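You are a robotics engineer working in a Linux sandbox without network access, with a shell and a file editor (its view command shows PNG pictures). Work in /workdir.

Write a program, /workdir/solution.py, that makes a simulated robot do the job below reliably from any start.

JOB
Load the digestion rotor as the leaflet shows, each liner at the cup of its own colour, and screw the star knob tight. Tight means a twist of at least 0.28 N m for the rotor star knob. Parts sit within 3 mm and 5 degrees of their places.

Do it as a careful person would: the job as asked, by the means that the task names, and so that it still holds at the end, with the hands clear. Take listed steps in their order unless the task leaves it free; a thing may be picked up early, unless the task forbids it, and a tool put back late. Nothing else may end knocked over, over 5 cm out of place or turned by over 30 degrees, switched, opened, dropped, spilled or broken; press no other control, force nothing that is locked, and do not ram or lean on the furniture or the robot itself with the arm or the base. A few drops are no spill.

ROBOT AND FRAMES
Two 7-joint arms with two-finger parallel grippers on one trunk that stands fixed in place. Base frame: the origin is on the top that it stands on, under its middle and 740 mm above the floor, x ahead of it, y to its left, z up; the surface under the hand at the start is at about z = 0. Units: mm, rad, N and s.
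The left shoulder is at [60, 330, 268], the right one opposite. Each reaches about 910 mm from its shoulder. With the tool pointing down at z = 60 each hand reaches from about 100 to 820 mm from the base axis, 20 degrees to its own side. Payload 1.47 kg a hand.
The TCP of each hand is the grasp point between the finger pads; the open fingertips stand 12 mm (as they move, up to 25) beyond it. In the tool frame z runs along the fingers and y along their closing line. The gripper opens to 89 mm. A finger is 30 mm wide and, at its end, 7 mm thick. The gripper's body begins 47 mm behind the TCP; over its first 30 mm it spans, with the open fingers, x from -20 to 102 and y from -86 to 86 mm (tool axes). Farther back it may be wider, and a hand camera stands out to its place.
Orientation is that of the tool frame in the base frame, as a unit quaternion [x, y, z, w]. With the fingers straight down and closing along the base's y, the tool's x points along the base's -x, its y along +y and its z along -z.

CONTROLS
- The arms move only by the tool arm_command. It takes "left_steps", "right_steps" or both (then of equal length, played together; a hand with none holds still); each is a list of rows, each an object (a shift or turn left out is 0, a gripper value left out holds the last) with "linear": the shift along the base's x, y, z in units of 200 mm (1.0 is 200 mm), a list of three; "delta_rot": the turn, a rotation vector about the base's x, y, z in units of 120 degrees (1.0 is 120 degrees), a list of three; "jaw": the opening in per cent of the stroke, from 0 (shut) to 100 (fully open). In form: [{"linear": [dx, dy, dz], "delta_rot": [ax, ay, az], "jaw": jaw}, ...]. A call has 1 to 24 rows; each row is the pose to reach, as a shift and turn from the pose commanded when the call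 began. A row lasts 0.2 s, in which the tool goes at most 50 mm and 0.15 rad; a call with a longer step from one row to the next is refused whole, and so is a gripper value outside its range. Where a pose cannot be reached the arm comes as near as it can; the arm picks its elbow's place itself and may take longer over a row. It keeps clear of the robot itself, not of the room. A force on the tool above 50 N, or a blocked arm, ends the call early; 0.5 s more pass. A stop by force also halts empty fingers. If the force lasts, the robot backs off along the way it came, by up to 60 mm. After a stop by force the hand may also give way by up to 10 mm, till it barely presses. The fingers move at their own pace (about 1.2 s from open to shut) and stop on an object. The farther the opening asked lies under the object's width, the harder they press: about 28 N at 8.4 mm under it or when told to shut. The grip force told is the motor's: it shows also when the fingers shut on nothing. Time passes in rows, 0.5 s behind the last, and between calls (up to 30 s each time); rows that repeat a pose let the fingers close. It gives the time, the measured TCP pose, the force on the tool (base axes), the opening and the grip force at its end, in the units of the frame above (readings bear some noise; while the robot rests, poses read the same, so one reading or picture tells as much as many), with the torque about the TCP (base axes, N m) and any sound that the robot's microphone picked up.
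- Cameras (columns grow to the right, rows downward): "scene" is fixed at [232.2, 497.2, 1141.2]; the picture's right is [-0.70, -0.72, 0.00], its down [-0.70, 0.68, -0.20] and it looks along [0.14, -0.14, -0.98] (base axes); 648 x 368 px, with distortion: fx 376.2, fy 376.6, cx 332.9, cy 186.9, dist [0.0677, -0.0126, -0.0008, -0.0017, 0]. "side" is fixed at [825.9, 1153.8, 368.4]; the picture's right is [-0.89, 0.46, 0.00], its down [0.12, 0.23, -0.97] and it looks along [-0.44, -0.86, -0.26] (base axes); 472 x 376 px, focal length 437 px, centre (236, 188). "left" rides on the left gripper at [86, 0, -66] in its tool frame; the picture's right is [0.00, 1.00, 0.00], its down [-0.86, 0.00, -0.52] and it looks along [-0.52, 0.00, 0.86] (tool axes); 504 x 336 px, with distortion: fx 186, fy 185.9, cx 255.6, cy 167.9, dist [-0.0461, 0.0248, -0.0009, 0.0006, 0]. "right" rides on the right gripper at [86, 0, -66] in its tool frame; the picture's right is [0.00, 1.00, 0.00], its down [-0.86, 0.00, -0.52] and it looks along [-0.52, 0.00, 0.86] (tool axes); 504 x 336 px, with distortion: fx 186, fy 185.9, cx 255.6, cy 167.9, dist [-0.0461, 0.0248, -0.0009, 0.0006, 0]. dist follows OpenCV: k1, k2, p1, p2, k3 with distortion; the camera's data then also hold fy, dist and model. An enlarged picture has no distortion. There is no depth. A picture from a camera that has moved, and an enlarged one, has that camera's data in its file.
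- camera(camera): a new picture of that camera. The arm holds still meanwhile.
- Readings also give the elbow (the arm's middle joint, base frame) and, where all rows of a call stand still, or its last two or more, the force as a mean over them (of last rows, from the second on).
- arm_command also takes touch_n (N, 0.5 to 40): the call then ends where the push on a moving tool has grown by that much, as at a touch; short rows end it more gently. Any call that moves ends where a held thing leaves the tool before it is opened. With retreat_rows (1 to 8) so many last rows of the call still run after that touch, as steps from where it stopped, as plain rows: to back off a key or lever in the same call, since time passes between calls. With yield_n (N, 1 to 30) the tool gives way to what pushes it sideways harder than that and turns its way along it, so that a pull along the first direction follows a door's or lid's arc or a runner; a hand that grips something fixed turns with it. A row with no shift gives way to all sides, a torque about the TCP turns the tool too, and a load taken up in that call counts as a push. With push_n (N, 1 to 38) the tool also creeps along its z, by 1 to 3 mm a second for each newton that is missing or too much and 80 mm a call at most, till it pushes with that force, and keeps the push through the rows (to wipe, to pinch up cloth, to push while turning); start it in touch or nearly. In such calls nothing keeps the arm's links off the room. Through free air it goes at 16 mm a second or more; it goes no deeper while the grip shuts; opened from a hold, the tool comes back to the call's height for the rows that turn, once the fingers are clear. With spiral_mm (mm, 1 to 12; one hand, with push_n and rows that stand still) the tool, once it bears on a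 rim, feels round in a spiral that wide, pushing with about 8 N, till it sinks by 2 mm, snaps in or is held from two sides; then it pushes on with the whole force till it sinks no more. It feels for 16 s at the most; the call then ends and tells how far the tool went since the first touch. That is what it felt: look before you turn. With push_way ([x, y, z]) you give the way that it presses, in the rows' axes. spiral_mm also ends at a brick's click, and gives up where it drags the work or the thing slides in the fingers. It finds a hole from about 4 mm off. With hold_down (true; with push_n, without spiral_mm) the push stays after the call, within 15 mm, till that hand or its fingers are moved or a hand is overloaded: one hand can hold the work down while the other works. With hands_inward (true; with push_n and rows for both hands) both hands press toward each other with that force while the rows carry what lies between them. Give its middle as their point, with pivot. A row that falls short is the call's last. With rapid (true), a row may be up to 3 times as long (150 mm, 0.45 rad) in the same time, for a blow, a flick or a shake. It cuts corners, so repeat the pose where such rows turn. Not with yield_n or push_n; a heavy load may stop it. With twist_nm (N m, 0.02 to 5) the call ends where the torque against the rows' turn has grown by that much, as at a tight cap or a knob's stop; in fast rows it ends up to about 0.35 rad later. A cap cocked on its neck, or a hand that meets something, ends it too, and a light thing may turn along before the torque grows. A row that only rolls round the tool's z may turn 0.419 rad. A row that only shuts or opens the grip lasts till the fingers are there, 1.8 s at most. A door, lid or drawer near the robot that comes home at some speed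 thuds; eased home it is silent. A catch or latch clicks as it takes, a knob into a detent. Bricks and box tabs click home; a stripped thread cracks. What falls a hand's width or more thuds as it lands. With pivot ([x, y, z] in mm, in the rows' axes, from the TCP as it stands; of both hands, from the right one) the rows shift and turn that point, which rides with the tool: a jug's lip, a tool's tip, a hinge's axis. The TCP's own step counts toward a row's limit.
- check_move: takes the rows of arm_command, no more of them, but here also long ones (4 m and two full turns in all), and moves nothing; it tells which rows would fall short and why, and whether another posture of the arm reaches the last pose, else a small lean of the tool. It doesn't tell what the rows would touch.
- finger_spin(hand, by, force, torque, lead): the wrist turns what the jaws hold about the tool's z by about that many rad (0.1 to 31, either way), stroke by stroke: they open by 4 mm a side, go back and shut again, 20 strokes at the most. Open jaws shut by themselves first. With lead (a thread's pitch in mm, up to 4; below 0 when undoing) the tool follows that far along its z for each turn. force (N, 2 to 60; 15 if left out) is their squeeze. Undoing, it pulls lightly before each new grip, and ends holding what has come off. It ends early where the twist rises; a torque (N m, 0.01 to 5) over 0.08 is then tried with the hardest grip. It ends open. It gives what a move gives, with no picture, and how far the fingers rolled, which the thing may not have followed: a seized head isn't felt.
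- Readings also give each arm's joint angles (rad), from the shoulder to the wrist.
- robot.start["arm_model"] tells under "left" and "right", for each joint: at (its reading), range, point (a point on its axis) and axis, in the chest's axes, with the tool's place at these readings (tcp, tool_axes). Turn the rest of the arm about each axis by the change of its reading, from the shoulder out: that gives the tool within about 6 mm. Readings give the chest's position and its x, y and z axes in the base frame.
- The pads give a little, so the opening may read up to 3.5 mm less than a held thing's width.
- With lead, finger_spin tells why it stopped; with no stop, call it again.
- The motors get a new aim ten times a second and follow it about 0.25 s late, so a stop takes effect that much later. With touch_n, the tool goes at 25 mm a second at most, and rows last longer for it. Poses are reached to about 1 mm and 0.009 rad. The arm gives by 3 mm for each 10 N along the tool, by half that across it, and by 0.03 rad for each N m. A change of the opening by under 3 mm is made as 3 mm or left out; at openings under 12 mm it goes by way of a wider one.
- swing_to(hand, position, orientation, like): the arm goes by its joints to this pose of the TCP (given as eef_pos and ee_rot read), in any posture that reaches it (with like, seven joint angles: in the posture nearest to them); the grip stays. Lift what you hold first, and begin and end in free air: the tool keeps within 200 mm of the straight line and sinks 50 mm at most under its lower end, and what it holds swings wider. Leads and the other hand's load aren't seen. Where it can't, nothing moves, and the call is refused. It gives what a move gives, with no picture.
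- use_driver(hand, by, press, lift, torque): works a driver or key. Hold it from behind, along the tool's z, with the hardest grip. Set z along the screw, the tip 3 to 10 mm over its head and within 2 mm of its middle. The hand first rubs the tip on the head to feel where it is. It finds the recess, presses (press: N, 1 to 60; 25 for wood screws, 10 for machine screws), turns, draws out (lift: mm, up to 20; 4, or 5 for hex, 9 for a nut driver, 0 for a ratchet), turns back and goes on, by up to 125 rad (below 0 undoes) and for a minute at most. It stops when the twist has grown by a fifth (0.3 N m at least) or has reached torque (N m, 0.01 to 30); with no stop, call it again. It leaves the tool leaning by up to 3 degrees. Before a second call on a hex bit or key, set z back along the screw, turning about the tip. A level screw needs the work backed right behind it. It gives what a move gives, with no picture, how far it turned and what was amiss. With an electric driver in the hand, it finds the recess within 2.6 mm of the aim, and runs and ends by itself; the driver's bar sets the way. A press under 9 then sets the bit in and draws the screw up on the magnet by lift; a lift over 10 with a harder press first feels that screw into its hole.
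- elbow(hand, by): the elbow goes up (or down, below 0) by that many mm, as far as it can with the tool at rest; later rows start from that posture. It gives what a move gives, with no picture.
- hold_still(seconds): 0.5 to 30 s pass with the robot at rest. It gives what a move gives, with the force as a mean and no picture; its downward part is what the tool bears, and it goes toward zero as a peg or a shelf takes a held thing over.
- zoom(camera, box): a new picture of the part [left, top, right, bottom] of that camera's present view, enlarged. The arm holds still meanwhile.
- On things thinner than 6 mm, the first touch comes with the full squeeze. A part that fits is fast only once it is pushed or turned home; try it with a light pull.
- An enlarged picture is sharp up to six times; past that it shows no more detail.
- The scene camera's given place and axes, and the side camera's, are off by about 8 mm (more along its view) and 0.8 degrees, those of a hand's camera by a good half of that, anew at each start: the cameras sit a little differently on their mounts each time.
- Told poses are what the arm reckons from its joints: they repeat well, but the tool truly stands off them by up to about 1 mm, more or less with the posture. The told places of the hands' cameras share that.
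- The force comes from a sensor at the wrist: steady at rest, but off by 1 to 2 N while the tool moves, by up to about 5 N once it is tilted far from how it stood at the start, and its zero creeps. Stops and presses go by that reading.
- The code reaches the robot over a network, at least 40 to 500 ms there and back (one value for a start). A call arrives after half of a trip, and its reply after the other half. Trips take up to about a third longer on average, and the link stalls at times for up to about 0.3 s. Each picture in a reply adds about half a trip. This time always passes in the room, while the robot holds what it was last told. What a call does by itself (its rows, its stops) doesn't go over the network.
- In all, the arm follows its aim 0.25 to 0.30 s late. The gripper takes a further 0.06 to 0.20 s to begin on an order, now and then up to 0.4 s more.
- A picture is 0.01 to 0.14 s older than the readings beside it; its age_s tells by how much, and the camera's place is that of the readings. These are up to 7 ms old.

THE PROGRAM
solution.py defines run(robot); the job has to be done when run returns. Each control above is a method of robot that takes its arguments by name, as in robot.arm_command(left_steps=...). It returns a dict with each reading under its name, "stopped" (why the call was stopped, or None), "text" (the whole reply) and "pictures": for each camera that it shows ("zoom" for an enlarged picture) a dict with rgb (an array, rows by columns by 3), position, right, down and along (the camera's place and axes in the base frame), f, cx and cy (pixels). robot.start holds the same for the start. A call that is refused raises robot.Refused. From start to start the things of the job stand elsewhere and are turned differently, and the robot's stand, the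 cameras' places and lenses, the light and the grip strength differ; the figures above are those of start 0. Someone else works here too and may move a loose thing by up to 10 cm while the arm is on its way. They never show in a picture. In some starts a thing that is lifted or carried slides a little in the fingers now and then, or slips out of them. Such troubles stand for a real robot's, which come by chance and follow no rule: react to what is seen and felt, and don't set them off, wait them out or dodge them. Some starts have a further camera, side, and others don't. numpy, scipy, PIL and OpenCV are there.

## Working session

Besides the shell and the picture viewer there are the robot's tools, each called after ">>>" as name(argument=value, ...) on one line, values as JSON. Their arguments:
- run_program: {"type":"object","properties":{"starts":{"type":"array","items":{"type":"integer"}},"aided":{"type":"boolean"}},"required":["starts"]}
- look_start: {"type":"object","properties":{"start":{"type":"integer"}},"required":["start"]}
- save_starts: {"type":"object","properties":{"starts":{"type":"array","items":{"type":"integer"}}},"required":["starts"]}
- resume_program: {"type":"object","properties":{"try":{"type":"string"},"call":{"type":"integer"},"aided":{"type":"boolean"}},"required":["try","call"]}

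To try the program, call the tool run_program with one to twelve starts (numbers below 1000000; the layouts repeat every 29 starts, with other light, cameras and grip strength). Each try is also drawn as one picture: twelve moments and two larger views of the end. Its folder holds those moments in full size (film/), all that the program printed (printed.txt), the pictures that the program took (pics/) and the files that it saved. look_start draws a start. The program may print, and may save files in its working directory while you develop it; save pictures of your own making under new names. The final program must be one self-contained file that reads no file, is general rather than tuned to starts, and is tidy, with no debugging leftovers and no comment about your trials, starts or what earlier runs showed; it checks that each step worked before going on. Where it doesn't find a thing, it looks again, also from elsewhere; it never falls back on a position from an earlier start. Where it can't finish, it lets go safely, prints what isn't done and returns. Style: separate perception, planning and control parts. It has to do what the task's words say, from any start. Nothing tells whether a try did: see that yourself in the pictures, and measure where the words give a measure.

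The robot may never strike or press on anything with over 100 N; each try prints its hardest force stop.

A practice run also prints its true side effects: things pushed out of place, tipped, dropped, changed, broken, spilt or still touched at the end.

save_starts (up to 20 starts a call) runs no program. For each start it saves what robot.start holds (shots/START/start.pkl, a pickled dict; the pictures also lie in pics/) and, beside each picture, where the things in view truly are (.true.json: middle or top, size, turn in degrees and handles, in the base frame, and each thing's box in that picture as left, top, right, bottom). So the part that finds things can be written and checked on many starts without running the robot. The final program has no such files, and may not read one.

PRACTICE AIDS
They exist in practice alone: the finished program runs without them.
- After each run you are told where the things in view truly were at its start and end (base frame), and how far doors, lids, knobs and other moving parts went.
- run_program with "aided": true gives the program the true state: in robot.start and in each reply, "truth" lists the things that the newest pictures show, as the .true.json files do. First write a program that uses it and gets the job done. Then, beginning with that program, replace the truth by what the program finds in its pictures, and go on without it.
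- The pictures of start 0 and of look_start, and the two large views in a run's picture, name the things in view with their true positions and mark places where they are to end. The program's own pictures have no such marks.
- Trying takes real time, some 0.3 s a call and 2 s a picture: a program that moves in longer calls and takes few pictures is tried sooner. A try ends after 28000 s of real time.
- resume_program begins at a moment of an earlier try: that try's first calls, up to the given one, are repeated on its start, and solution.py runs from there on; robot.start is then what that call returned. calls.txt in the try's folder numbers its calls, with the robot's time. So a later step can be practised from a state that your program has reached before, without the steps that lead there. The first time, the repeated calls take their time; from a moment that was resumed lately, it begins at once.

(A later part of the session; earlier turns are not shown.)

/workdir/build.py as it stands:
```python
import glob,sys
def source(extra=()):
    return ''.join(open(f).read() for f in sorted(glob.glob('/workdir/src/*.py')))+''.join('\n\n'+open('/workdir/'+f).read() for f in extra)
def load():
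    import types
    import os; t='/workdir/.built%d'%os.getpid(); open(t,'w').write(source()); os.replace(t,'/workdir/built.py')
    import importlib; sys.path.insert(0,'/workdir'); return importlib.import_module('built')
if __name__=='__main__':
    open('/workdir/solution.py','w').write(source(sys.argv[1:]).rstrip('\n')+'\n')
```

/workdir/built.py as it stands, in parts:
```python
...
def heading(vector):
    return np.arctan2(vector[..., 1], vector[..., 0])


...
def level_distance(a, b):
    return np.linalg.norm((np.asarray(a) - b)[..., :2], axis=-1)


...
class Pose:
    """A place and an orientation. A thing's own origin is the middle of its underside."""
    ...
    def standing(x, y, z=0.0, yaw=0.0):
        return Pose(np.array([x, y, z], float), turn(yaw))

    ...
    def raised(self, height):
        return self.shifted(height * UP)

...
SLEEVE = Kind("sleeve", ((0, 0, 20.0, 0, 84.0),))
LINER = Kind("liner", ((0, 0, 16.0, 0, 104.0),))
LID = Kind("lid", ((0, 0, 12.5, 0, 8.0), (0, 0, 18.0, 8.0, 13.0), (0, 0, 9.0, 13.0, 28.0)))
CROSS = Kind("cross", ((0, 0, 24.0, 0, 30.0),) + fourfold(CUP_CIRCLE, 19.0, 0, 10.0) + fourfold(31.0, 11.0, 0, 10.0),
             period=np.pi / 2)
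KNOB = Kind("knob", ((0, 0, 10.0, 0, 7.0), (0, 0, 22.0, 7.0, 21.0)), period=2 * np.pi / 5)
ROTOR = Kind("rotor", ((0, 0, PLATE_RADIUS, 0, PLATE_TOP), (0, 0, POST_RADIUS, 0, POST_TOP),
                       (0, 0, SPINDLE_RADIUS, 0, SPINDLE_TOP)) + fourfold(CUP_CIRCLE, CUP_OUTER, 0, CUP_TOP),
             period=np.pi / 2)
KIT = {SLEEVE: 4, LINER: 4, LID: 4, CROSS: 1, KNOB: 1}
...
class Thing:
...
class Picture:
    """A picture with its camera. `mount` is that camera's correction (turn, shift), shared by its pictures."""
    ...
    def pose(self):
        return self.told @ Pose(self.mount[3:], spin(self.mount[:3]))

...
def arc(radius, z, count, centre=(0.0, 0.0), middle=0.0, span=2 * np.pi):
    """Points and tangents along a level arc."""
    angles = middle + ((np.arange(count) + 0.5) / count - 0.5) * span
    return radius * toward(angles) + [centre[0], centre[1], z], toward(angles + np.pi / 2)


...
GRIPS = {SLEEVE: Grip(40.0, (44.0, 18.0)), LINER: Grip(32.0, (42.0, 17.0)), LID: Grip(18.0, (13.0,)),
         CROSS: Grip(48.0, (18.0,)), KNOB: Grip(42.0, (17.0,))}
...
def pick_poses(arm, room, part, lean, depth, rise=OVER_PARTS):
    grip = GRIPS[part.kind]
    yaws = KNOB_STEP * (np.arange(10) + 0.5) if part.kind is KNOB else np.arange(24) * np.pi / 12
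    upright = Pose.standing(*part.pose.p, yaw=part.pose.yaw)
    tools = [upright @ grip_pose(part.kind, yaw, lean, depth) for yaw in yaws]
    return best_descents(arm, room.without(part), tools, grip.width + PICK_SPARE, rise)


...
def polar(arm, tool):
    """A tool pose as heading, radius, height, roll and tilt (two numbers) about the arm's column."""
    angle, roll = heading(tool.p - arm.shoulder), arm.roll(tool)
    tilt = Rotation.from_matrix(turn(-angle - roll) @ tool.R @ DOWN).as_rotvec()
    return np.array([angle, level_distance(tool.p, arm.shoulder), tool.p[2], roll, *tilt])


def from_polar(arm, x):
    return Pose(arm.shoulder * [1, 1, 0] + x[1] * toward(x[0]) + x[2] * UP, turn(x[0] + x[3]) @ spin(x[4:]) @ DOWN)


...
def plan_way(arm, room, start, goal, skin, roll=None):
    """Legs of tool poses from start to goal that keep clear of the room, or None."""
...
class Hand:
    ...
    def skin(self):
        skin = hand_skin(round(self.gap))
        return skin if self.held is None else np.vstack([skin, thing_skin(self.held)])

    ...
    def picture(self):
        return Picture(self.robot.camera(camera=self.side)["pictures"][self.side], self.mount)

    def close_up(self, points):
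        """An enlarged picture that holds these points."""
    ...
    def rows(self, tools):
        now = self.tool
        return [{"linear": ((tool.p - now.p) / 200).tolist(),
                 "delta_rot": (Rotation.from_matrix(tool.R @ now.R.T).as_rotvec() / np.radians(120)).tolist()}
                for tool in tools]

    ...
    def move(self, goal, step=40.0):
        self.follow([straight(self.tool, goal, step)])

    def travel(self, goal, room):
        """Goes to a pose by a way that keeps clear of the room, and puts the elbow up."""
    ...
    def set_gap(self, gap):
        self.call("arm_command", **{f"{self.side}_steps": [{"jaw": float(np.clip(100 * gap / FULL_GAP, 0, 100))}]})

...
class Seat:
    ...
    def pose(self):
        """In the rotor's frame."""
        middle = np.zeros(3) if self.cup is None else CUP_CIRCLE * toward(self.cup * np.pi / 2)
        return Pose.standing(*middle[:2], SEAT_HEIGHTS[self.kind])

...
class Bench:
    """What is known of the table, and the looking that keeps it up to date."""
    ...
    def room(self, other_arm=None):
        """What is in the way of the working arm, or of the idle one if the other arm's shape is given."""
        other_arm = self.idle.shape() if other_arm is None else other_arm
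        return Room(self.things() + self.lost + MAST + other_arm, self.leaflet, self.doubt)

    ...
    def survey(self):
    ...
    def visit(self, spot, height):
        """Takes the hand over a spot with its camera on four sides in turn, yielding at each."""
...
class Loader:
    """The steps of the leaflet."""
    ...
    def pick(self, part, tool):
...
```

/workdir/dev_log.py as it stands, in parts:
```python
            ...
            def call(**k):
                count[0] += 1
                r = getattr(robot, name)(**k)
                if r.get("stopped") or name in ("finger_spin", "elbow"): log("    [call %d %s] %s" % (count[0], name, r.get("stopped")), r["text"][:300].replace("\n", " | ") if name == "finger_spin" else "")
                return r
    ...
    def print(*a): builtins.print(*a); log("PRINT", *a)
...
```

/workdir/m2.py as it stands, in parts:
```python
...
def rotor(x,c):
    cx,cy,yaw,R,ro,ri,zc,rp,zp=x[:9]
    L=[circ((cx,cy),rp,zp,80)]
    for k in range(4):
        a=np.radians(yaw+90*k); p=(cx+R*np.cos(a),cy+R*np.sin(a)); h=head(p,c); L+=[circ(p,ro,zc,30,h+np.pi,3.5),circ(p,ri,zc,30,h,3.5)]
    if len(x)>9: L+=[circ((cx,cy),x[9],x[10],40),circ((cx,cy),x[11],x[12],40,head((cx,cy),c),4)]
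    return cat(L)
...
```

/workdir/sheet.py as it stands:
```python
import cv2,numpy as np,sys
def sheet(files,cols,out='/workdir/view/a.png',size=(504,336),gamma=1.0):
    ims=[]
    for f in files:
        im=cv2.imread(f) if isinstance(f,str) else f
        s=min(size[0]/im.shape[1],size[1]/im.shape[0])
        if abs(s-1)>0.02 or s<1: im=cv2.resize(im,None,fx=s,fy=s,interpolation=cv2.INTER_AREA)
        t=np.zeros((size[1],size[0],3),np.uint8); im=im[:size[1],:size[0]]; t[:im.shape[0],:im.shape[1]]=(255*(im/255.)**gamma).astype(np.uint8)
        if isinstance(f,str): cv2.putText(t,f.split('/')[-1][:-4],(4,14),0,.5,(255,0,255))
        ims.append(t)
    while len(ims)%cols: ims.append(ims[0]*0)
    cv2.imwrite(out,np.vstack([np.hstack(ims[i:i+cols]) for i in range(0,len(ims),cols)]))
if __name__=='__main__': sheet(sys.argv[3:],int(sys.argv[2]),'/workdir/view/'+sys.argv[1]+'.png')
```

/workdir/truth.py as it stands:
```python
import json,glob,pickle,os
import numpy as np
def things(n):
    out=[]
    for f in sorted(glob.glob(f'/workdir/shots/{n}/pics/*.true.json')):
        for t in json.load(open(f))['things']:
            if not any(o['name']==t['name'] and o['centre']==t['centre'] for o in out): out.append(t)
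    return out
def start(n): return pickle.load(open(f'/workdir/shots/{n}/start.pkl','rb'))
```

```bash
cd /workdir && grep -A22 "^ *99 \|^10[0-3] pick" runs/019_start6/log.txt | grep -v "^right\|^left_\|^chest" | cut -c1-250 | head -14; echo; grep -n -B22 "333 PRINT" runs/019_start26/log.txt | grep -v "pic \|-right_\|-left_" | cut -c1-220 | tail -14; sed -n 100,108p runs/019_start6/calls.txt
```

```text
101 pick sleeve None [ 93.59 246.08   0.  ] moved [2.03 1.25 0.  ] 0.91 [-1.2  93.9  68.49 -0.11  0.    0.52 -0.  ]
105 gripped 39.90 25.3 [ 0.06 -0.54  0.21] [ 0.1 -0.6 -0.1]
106 short time: 191.9
left hand out of reach, approached as far as the arm can: row 4 (row 4: the arm would m
106 PRINT sleeve at the yellow cup: the hand fell short of its goal
107 short time: 192.9
left hand out of reach, approached as far as the arm can: row 1 (row 1: the arm would 

287-313 choice left 8.82 True
288-316 pick knob None [513.5  330.93   0.  ] moved [ 0.94 -0.06  0.  ] 0.86 [  0.   453.4   27.43   0.08   0.     0.    -0.  ]
289-320 gripped 41.60 23.5 [-0.1   0.87 -0.43] [-0.3  0.6  0.3]
290-321 put knob 7.91 [ -0.41 314.3  179.93   0.43   0.     0.    -0.  ]
291-323 held 0.79 shift [  1.33   1.37 -12.37] turn [ 0.22 -0.61  0.46] gap 41.60
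293-323 measure rotor 0.78 shift [-0.07  0.35  0.39] top [-0.07  0.35  0.39] tilt 0.00
295-325 held 0.79 shift [ 0.01  0.95 -0.82] turn [ 0.5  -0.22 -0.25] gap 41.60
297-325 measure rotor 0.82 shift [-0.03 -0.3   0.13] top [-0.03 -0.3   0.13] tilt 0.00
299-325   off [-1.04  0.37 48.55] 0.84 [ 0.2  -0.56  0.18  2.5   0.1   1.19  0.32]
300-328     [call 328 arm_command] stopped in row 9 (left hand): the force on the tool changed by as much as was asked; the commanded pose now lies on the row's line, as far along as the tool got 
301-329     [call 329 arm_command] stopped in row 3 (left hand): the force on the tool changed by as much as was asked; the commanded pose now lies on the row's line, as far along as the tool got 
302-330     [call 330 arm_command] stopped in row 5 (left hand): the force on the tool changed by as much as was asked; the commanded pose now lies on the row's line, as far along as the tool got 
303-331   down True short -2.38 [-2.35 -0.92  6.42] [-11.   -2.    3.6] 41.60
304:333 PRINT knob: the hand fell short of its goal
100 180.8 s elbow
101 181.0 s camera
102 181.6 s check_move
103 183.0 s arm_command
104 188.8 s arm_command
105 190.3 s arm_command
106 191.9 s arm_command
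107 192.9 s arm_command
108 193.2 s camera
```

```bash
cd /workdir && python3 - <<'EOF'
from truth import start
import numpy as np
m=start(0)['arm_model']['left']; print({k:(np.round(v,2).tolist() if k in('range','at') else '') for k,v in m.items()})
EOF
cat > m7.py <<'EOF'
def run(robot):
    import pickle
    b = Bench(robot); b.survey(); L = Loader(b); h = b.hand
    rng = np.random.default_rng(int(b.rotor.pose.p[0]))
    order = [LID, LID, KNOB, LID, LID, CROSS, SLEEVE, LINER, SLEEVE, LINER]
    truth = {}
    def note():
        for t in h.reading.get("truth", []): pass
    drops = []
    for i, kind in enumerate(order):
        try:
            parts = [p for p in b.loose if p.kind is kind]
            forced = kind in (LID, KNOB) and i != 0
            lean = np.radians(-40 if forced else 0)
            opts = [(w, p, t) for p in parts for w, t in pick_poses(h.arm, b.room(), p, lean, GRIPS[kind].depths[0])[:1]]
            if not opts: continue
            _, part, tool = max(opts, key=lambda o: o[0])
            L.pick(part, tool)
            if forced:
                x = polar(h.arm, h.tool); x[3:] = [0, 0, -np.radians(rng.uniform(25, 55)), 0]; x[2] = 170
                h.travel(from_polar(h.arm, x), b.room()); h.set_gap(70)
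            else:
                goal = from_polar(h.arm, np.array([heading(b.rotor.pose.p - h.arm.shoulder), level_distance(b.rotor.pose.p, h.arm.shoulder), 320, 0, 0, 0, 0]))
                tools = [t for leg in plan_way(h.arm, b.room(), h.tool, goal, h.skin()) for t in leg][:20]
                k = rng.integers(0, max(len(tools) - 3, 1)); rows = h.rows(tools[:k + 3])
                for r in rows[k:]: r["jaw"] = 80
                h.call("arm_command", left_steps=rows) if h.side == "left" else h.call("arm_command", right_steps=rows)
            drops.append((kind.name, h.tool.p)); h.held = None
            h.move(h.tool.raised(60))
        except Trouble as t:
            print(kind.name, t); h.held = None; h.set_gap(80); h.move(h.tool.raised(60))
    shots = []
    def keep(p): p._maps = {}; return dict(rgb=p.rgb, told=(p.told.p, p.told.R), focal=p.focal, centre=p.centre, dist=p.dist, size=p.size)
    for name, spot in drops:
        for n, _ in enumerate(b.visit(spot, 300.0)):
            if n in (0, 2):
                shots.append(dict(name=name, spot=spot, tool=(h.tool.p, h.tool.R), gap=h.gap, wide=keep(h.picture()), zoom=keep(h.close_up(spot * [1, 1, 0] + arc(170, 15, 16)[0]))))
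            if n == 2: break
    t = robot.camera(camera="scene").get("truth")
    pickle.dump(dict(shots=shots, mount=h.mount, truth=t, rotor=(b.rotor.pose.p, b.rotor.pose.yaw), leaflet=(b.leaflet.p, b.leaflet.yaw),
                     loose=[(p.kind.name, p.pose.p, p.colour) for p in b.loose]), open("drops.pkl", "wb"))
EOF
python3 build.py dev_log.py m7.py
```

```text
{'at': [-0.74, -0.39, 0.14, 2.11, 0.05, 1.43, 2.52], 'range': [[-3.05, 3.05], [-2.02, 2.06], [-3.05, 3.05], [-0.05, 3.16], [-3.05, 3.05], [-1.66, 3.11], [-3.05, 3.05]], 'point': '', 'axis': '', 'slides': '', 'tcp': '', 'tool_axes': ''}
```

>>> run_program(starts=[1,3,15], aided=true)

```text
start 1: the program ran to its end; ended at 275 s after 179 calls; force stops 0; side effects: dr sleeve2 was dropped, not set down; dr sleeve4 was dropped, not set down; dr plate was dropped, not set down; dr liner green was dropped, not set down; dr liner yellow was dropped, not set down; picture: runs/020_start1/film.png
truly, at the start (base frame, mm): digestion rotor middle [335.0, 193.0, 84.0], turned -132.0 degrees; pressure sleeve middle [496.0, 238.0, 42.0], turned -4.0 degrees; red banded liner middle [236.0, -89.0, 52.0], turned 44.0 degrees; liner lid middle [356.0, 376.0, 14.0], turned 165.0 degrees; pressure sleeve middle [533.0, 303.0, 42.0], turned -30.0 degrees; yellow banded liner middle [215.0, 96.0, 52.0], turned -148.0 degrees; liner lid middle [438.0, 307.0, 14.0], turned -30.0 degrees; pressure sleeve middle [542.0, 187.0, 42.0], turned 139.0 degrees; green banded liner middle [123.0, 57.0, 52.0], turned -40.0 degrees; liner lid middle [390.0, 59.0, 14.0], turned 121.0 degrees; pressure sleeve middle [337.0, 451.0, 42.0], turned -69.0 degrees; blue banded liner middle [114.0, 133.0,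 52.0], turned -116.0 degrees; liner lid middle [153.0, 222.0, 14.0], turned 66.0 degrees; rotor clamping cross middle [479.0, 631.0, 15.0], turned 141.0 degrees; rotor star knob middle [241.0, 17.0, 11.0], turned 155.0 degrees; leaflet middle [546.0, -8.0, 133.0], turned -135.0 degrees
truly, at the end (base frame, mm): digestion rotor middle [335.0, 193.0, 84.0], turned -132.0 degrees; pressure sleeve middle [496.0, 238.0, 42.0], turned -4.0 degrees; red banded liner middle [236.0, -89.0, 52.0], turned 44.0 degrees; liner lid middle [350.0, 374.0, 14.0], turned 163.0 degrees; pressure sleeve middle [434.0, 339.0, 20.0], turned -107.0 degrees; yellow banded liner middle [189.0, 40.0, 16.0], turned 107.0 degrees; liner lid middle [492.0, 357.0, 14.0], turned 86.0 degrees; pressure sleeve middle [542.0, 187.0, 42.0], turned 139.0 degrees; green banded liner middle [141.0, 166.0, 16.0], turned 27.0 degrees; liner lid middle [402.0, 34.0, 14.0], turned 51.0 degrees; pressure sleeve middle [439.0, 450.0, 30.0], turned 36.0 degrees; blue banded liner middle [107.0, 134.0, 52.0], turned -115.0 degrees; liner lid middle [153.0, 222.0, 14.0], turned 66.0 degrees; rotor clamping cross middle [487.0, 465.0, 15.0], turned 119.0 degrees; rotor star knob middle [241.0, 17.0, 11.0], turned 155.0 degrees; leaflet middle [546.0, -8.0, 133.0], turned -135.0 degrees

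start 3: the program ran to its end; ended at 282 s after 171 calls; force stops 0; side effects: dr plate was dropped, not set down; dr liner green was dropped, not set down; dr sleeve2 was dropped, not set down; dr sleeve3 was dropped, not set down; dr liner red was dropped, not set down; picture: runs/020_start3/film.png
truly, at the start (base frame, mm): digestion rotor middle [339.0, 198.0, 84.0], turned -135.0 degrees; pressure sleeve middle [319.0, 436.0, 42.0], turned 86.0 degrees; red banded liner middle [193.0, -14.0, 52.0], turned 94.0 degrees; liner lid middle [399.0, 346.0, 14.0], turned 152.0 degrees; pressure sleeve middle [387.0, 481.0, 42.0], turned -102.0 degrees; yellow banded liner middle [269.0, 50.0, 52.0], turned 16.0 degrees; liner lid middle [142.0, 196.0, 14.0], turned 92.0 degrees; pressure sleeve middle [487.0, 340.0, 42.0], turned -98.0 degrees; green banded liner middle [335.0, 18.0, 52.0], turned 132.0 degrees; liner lid middle [396.0, 51.0, 14.0], turned 94.0 degrees; pressure sleeve middle [523.0, 266.0, 42.0], turned -66.0 degrees; blue banded liner middle [161.0, 68.0, 52.0], turned 166.0 degrees; liner lid middle [457.0, 116.0, 14.0], turned -74.0 degrees; rotor clamping cross middle [631.0, 401.0, 15.0], turned -18.0 degrees; rotor star knob middle [107.0, -77.0, 11.0], turned -36.0 degrees; leaflet middle [540.0, -17.0, 133.0], turned -133.0 degrees
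truly, at the end (base frame, mm): digestion rotor middle [339.0, 198.0, 84.0], turned -135.0 degrees; pressure sleeve middle [319.0, 436.0, 42.0], turned 86.0 degrees; red banded liner middle [299.0, 37.0, 16.0], turned 172.0 degrees; liner lid middle [426.0, 321.0, 14.0], turned 111.0 degrees; pressure sleeve middle [157.0, 395.0, 20.0], turned 165.0 degrees; yellow banded liner middle [268.0, 50.0, 52.0], turned 15.0 degrees; liner lid middle [142.0, 196.0, 14.0], turned 92.0 degrees; pressure sleeve middle [499.0, 378.0, 20.0], turned 16.0 degrees; green banded liner middle [319.0, 171.0, 52.0], turned -142.0 degrees; liner lid middle [396.0, 51.0, 14.0], turned 94.0 degrees; pressure sleeve middle [523.0, 265.0, 42.0], turned -66.0 degrees; blue banded liner middle [161.0, 68.0, 52.0], turned 166.0 degrees; liner lid middle [445.0, 93.0, 14.0], turned -91.0 degrees; rotor clamping cross middle [570.0, 324.0, 15.0], turned -26.0 degrees; rotor star knob middle [107.0, -77.0, 11.0], turned -36.0 degrees; leaflet middle [540.0, -17.0, 133.0], turned -133.0 degrees

start 15: the program ran to its end; ended at 299 s after 180 calls; force stops 0; side effects: dr plate was dropped, not set down; dr liner yellow was dropped, not set down; dr liner blue was dropped, not set down; dr sleeve3 was dropped, not set down; picture: runs/020_start15/film.png
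truly, at the start (base frame, mm): digestion rotor middle [333.0, 221.0, 84.0], turned -127.0 degrees; pressure sleeve middle [404.0, 86.0, 42.0], turned -74.0 degrees; red banded liner middle [205.0, -49.0, 52.0], turned 38.0 degrees; liner lid middle [555.0, 320.0, 14.0], turned 100.0 degrees; pressure sleeve middle [252.0, 414.0, 42.0], turned 92.0 degrees; yellow banded liner middle [204.0, 88.0, 52.0], turned -155.0 degrees; liner lid middle [429.0, 410.0, 14.0], turned -22.0 degrees; pressure sleeve middle [517.0, 186.0, 42.0], turned -174.0 degrees; green banded liner middle [369.0, 28.0, 52.0], turned -72.0 degrees; liner lid middle [273.0, 11.0, 14.0], turned -88.0 degrees; pressure sleeve middle [632.0, 233.0, 42.0], turned 96.0 degrees; blue banded liner middle [169.0, 6.0, 52.0], turned 77.0 degrees; liner lid middle [156.0, 135.0, 14.0], turned 97.0 degrees; rotor clamping cross middle [489.0, 543.0, 15.0], turned -8.0 degrees; rotor star knob middle [255.0, -130.0, 11.0], turned 113.0 degrees; leaflet middle [529.0, -26.0, 133.0], turned -135.0 degrees
truly, at the end (base frame, mm): digestion rotor middle [333.0, 221.0, 84.0], turned -127.0 degrees; pressure sleeve middle [404.0, 86.0, 42.0], turned -74.0 degrees; red banded liner middle [205.0, -49.0, 52.0], turned 38.0 degrees; liner lid middle [488.0, 267.0, 14.0], turned 111.0 degrees; pressure sleeve middle [252.0, 414.0, 42.0], turned 92.0 degrees; yellow banded liner middle [179.0, 93.0, 16.0], turned -68.0 degrees; liner lid middle [406.0, 439.0, 17.0], turned 146.0 degrees; pressure sleeve middle [556.0, 249.0, 20.0], turned -38.0 degrees; green banded liner middle [369.0, 28.0, 52.0], turned -72.0 degrees; liner lid middle [273.0, 11.0, 14.0], turned -88.0 degrees; pressure sleeve middle [733.0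, 81.0, 20.0], turned 45.0 degrees; blue banded liner middle [182.0, 23.0, 16.0], turned 140.0 degrees; liner lid middle [156.0, 135.0, 14.0], turned 97.0 degrees; rotor clamping cross middle [473.0, 453.0, 15.0], turned -10.0 degrees; rotor star knob middle [255.0, -130.0, 11.0], turned 113.0 degrees; leaflet middle [529.0, -26.0, 133.0], turned -135.0 degrees
```

```bash
cd /workdir && cat > droplib.py <<'EOF'
from devlib import *
def load_drops(d):
    D=pickle.load(open(d+'/drops.pkl','rb'))
    def pic(k):
        p=Picture.__new__(Picture); p.rgb=k['rgb']; p.told=Pose(*k['told']); p.focal=k['focal']; p.centre=k['centre']; p.dist=k['dist']; p.size=k['size']; p.mount=D['mount']; p._maps={}; return p
    for s in D['shots']: s['wide']=pic(s['wide']); s['zoom']=pic(s['zoom']); s['tool']=Pose(*s['tool'])
    D['rotor']=Thing(ROTOR,Pose.standing(*D['rotor'][0][:2],yaw=D['rotor'][1])); D['leaflet']=Pose.standing(*D['leaflet'][0][:2],yaw=D['leaflet'][1])
    D['loose']=[Thing({k.name:k for k in KIT}[n],Pose.standing(*p[:2]),c) for n,p,c in D['loose']]
    return D
EOF
python3 - <<'EOF'
from droplib import *
ims=[]
for n,ks in ((1,(0,2,8)),(3,(0,4,10)),(15,(0,2,12))):
    D=load_drops(f'runs/020_start{n}'); print([s['name'] for s in D['shots']]); 
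    for k in ks: ims.append(np.ascontiguousarray(D['shots'][k]['zoom'].rgb[...,::-1]))
print(D['truth'][:2])
sheet(ims,3)
EOF
```

```text
['lid', 'lid', 'lid', 'lid', 'cross', 'cross', 'sleeve', 'sleeve', 'liner', 'liner', 'sleeve', 'sleeve', 'liner', 'liner']
['lid', 'lid', 'lid', 'lid', 'cross', 'cross', 'sleeve', 'sleeve', 'liner', 'liner', 'sleeve', 'sleeve', 'liner', 'liner']
['lid', 'lid', 'cross', 'cross', 'sleeve', 'sleeve', 'liner', 'liner', 'sleeve', 'sleeve', 'liner', 'liner']Traceback (most recent call last):
  File "<stdin>", line 5, in <module>
IndexError: list index out of range
```

View /workdir/view/a.png

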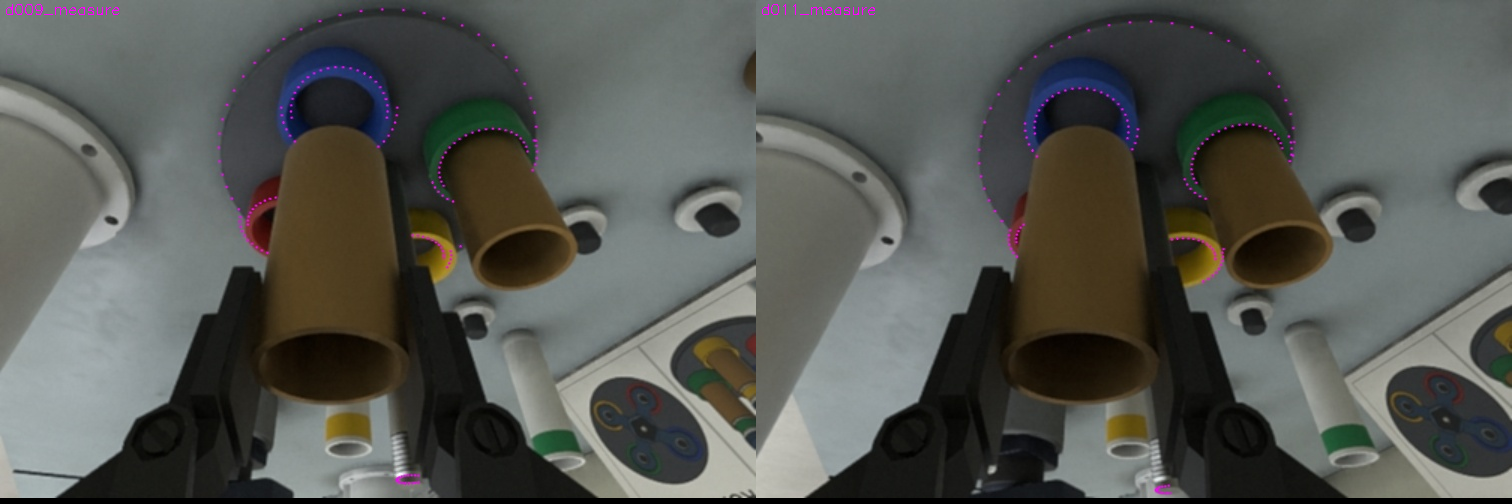

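```bash
cd /workdir && python3 - <<'EOF'
from droplib import *
ims=[]
for n,ks in ((1,(0,2,10)),(3,(2,8,10)),(15,(0,4,10))):
    D=load_drops(f'runs/020_start{n}')
    for k in ks: ims.append(np.ascontiguousarray(D['shots'][k]['zoom'].rgb[...,::-1]))
print(D['truth'][:2])
sheet(ims,3)
EOF
```

```text
[{'name': 'digestion rotor', 'centre': [333.0, 221.0, 84.0], 'size': [180.0, 180.0, 167.0], 'yaw': -127.0, 'tilt': 0, 'foot_top_z': [0.0, 167.0]}, {'name': 'pressure sleeve', 'centre': [404.0, 86.0, 42.0], 'size': [40.0, 39.0, 84.0], 'yaw': -74.0, 'tilt': 0, 'foot_top_z': [0.0, 84.0]}]
```

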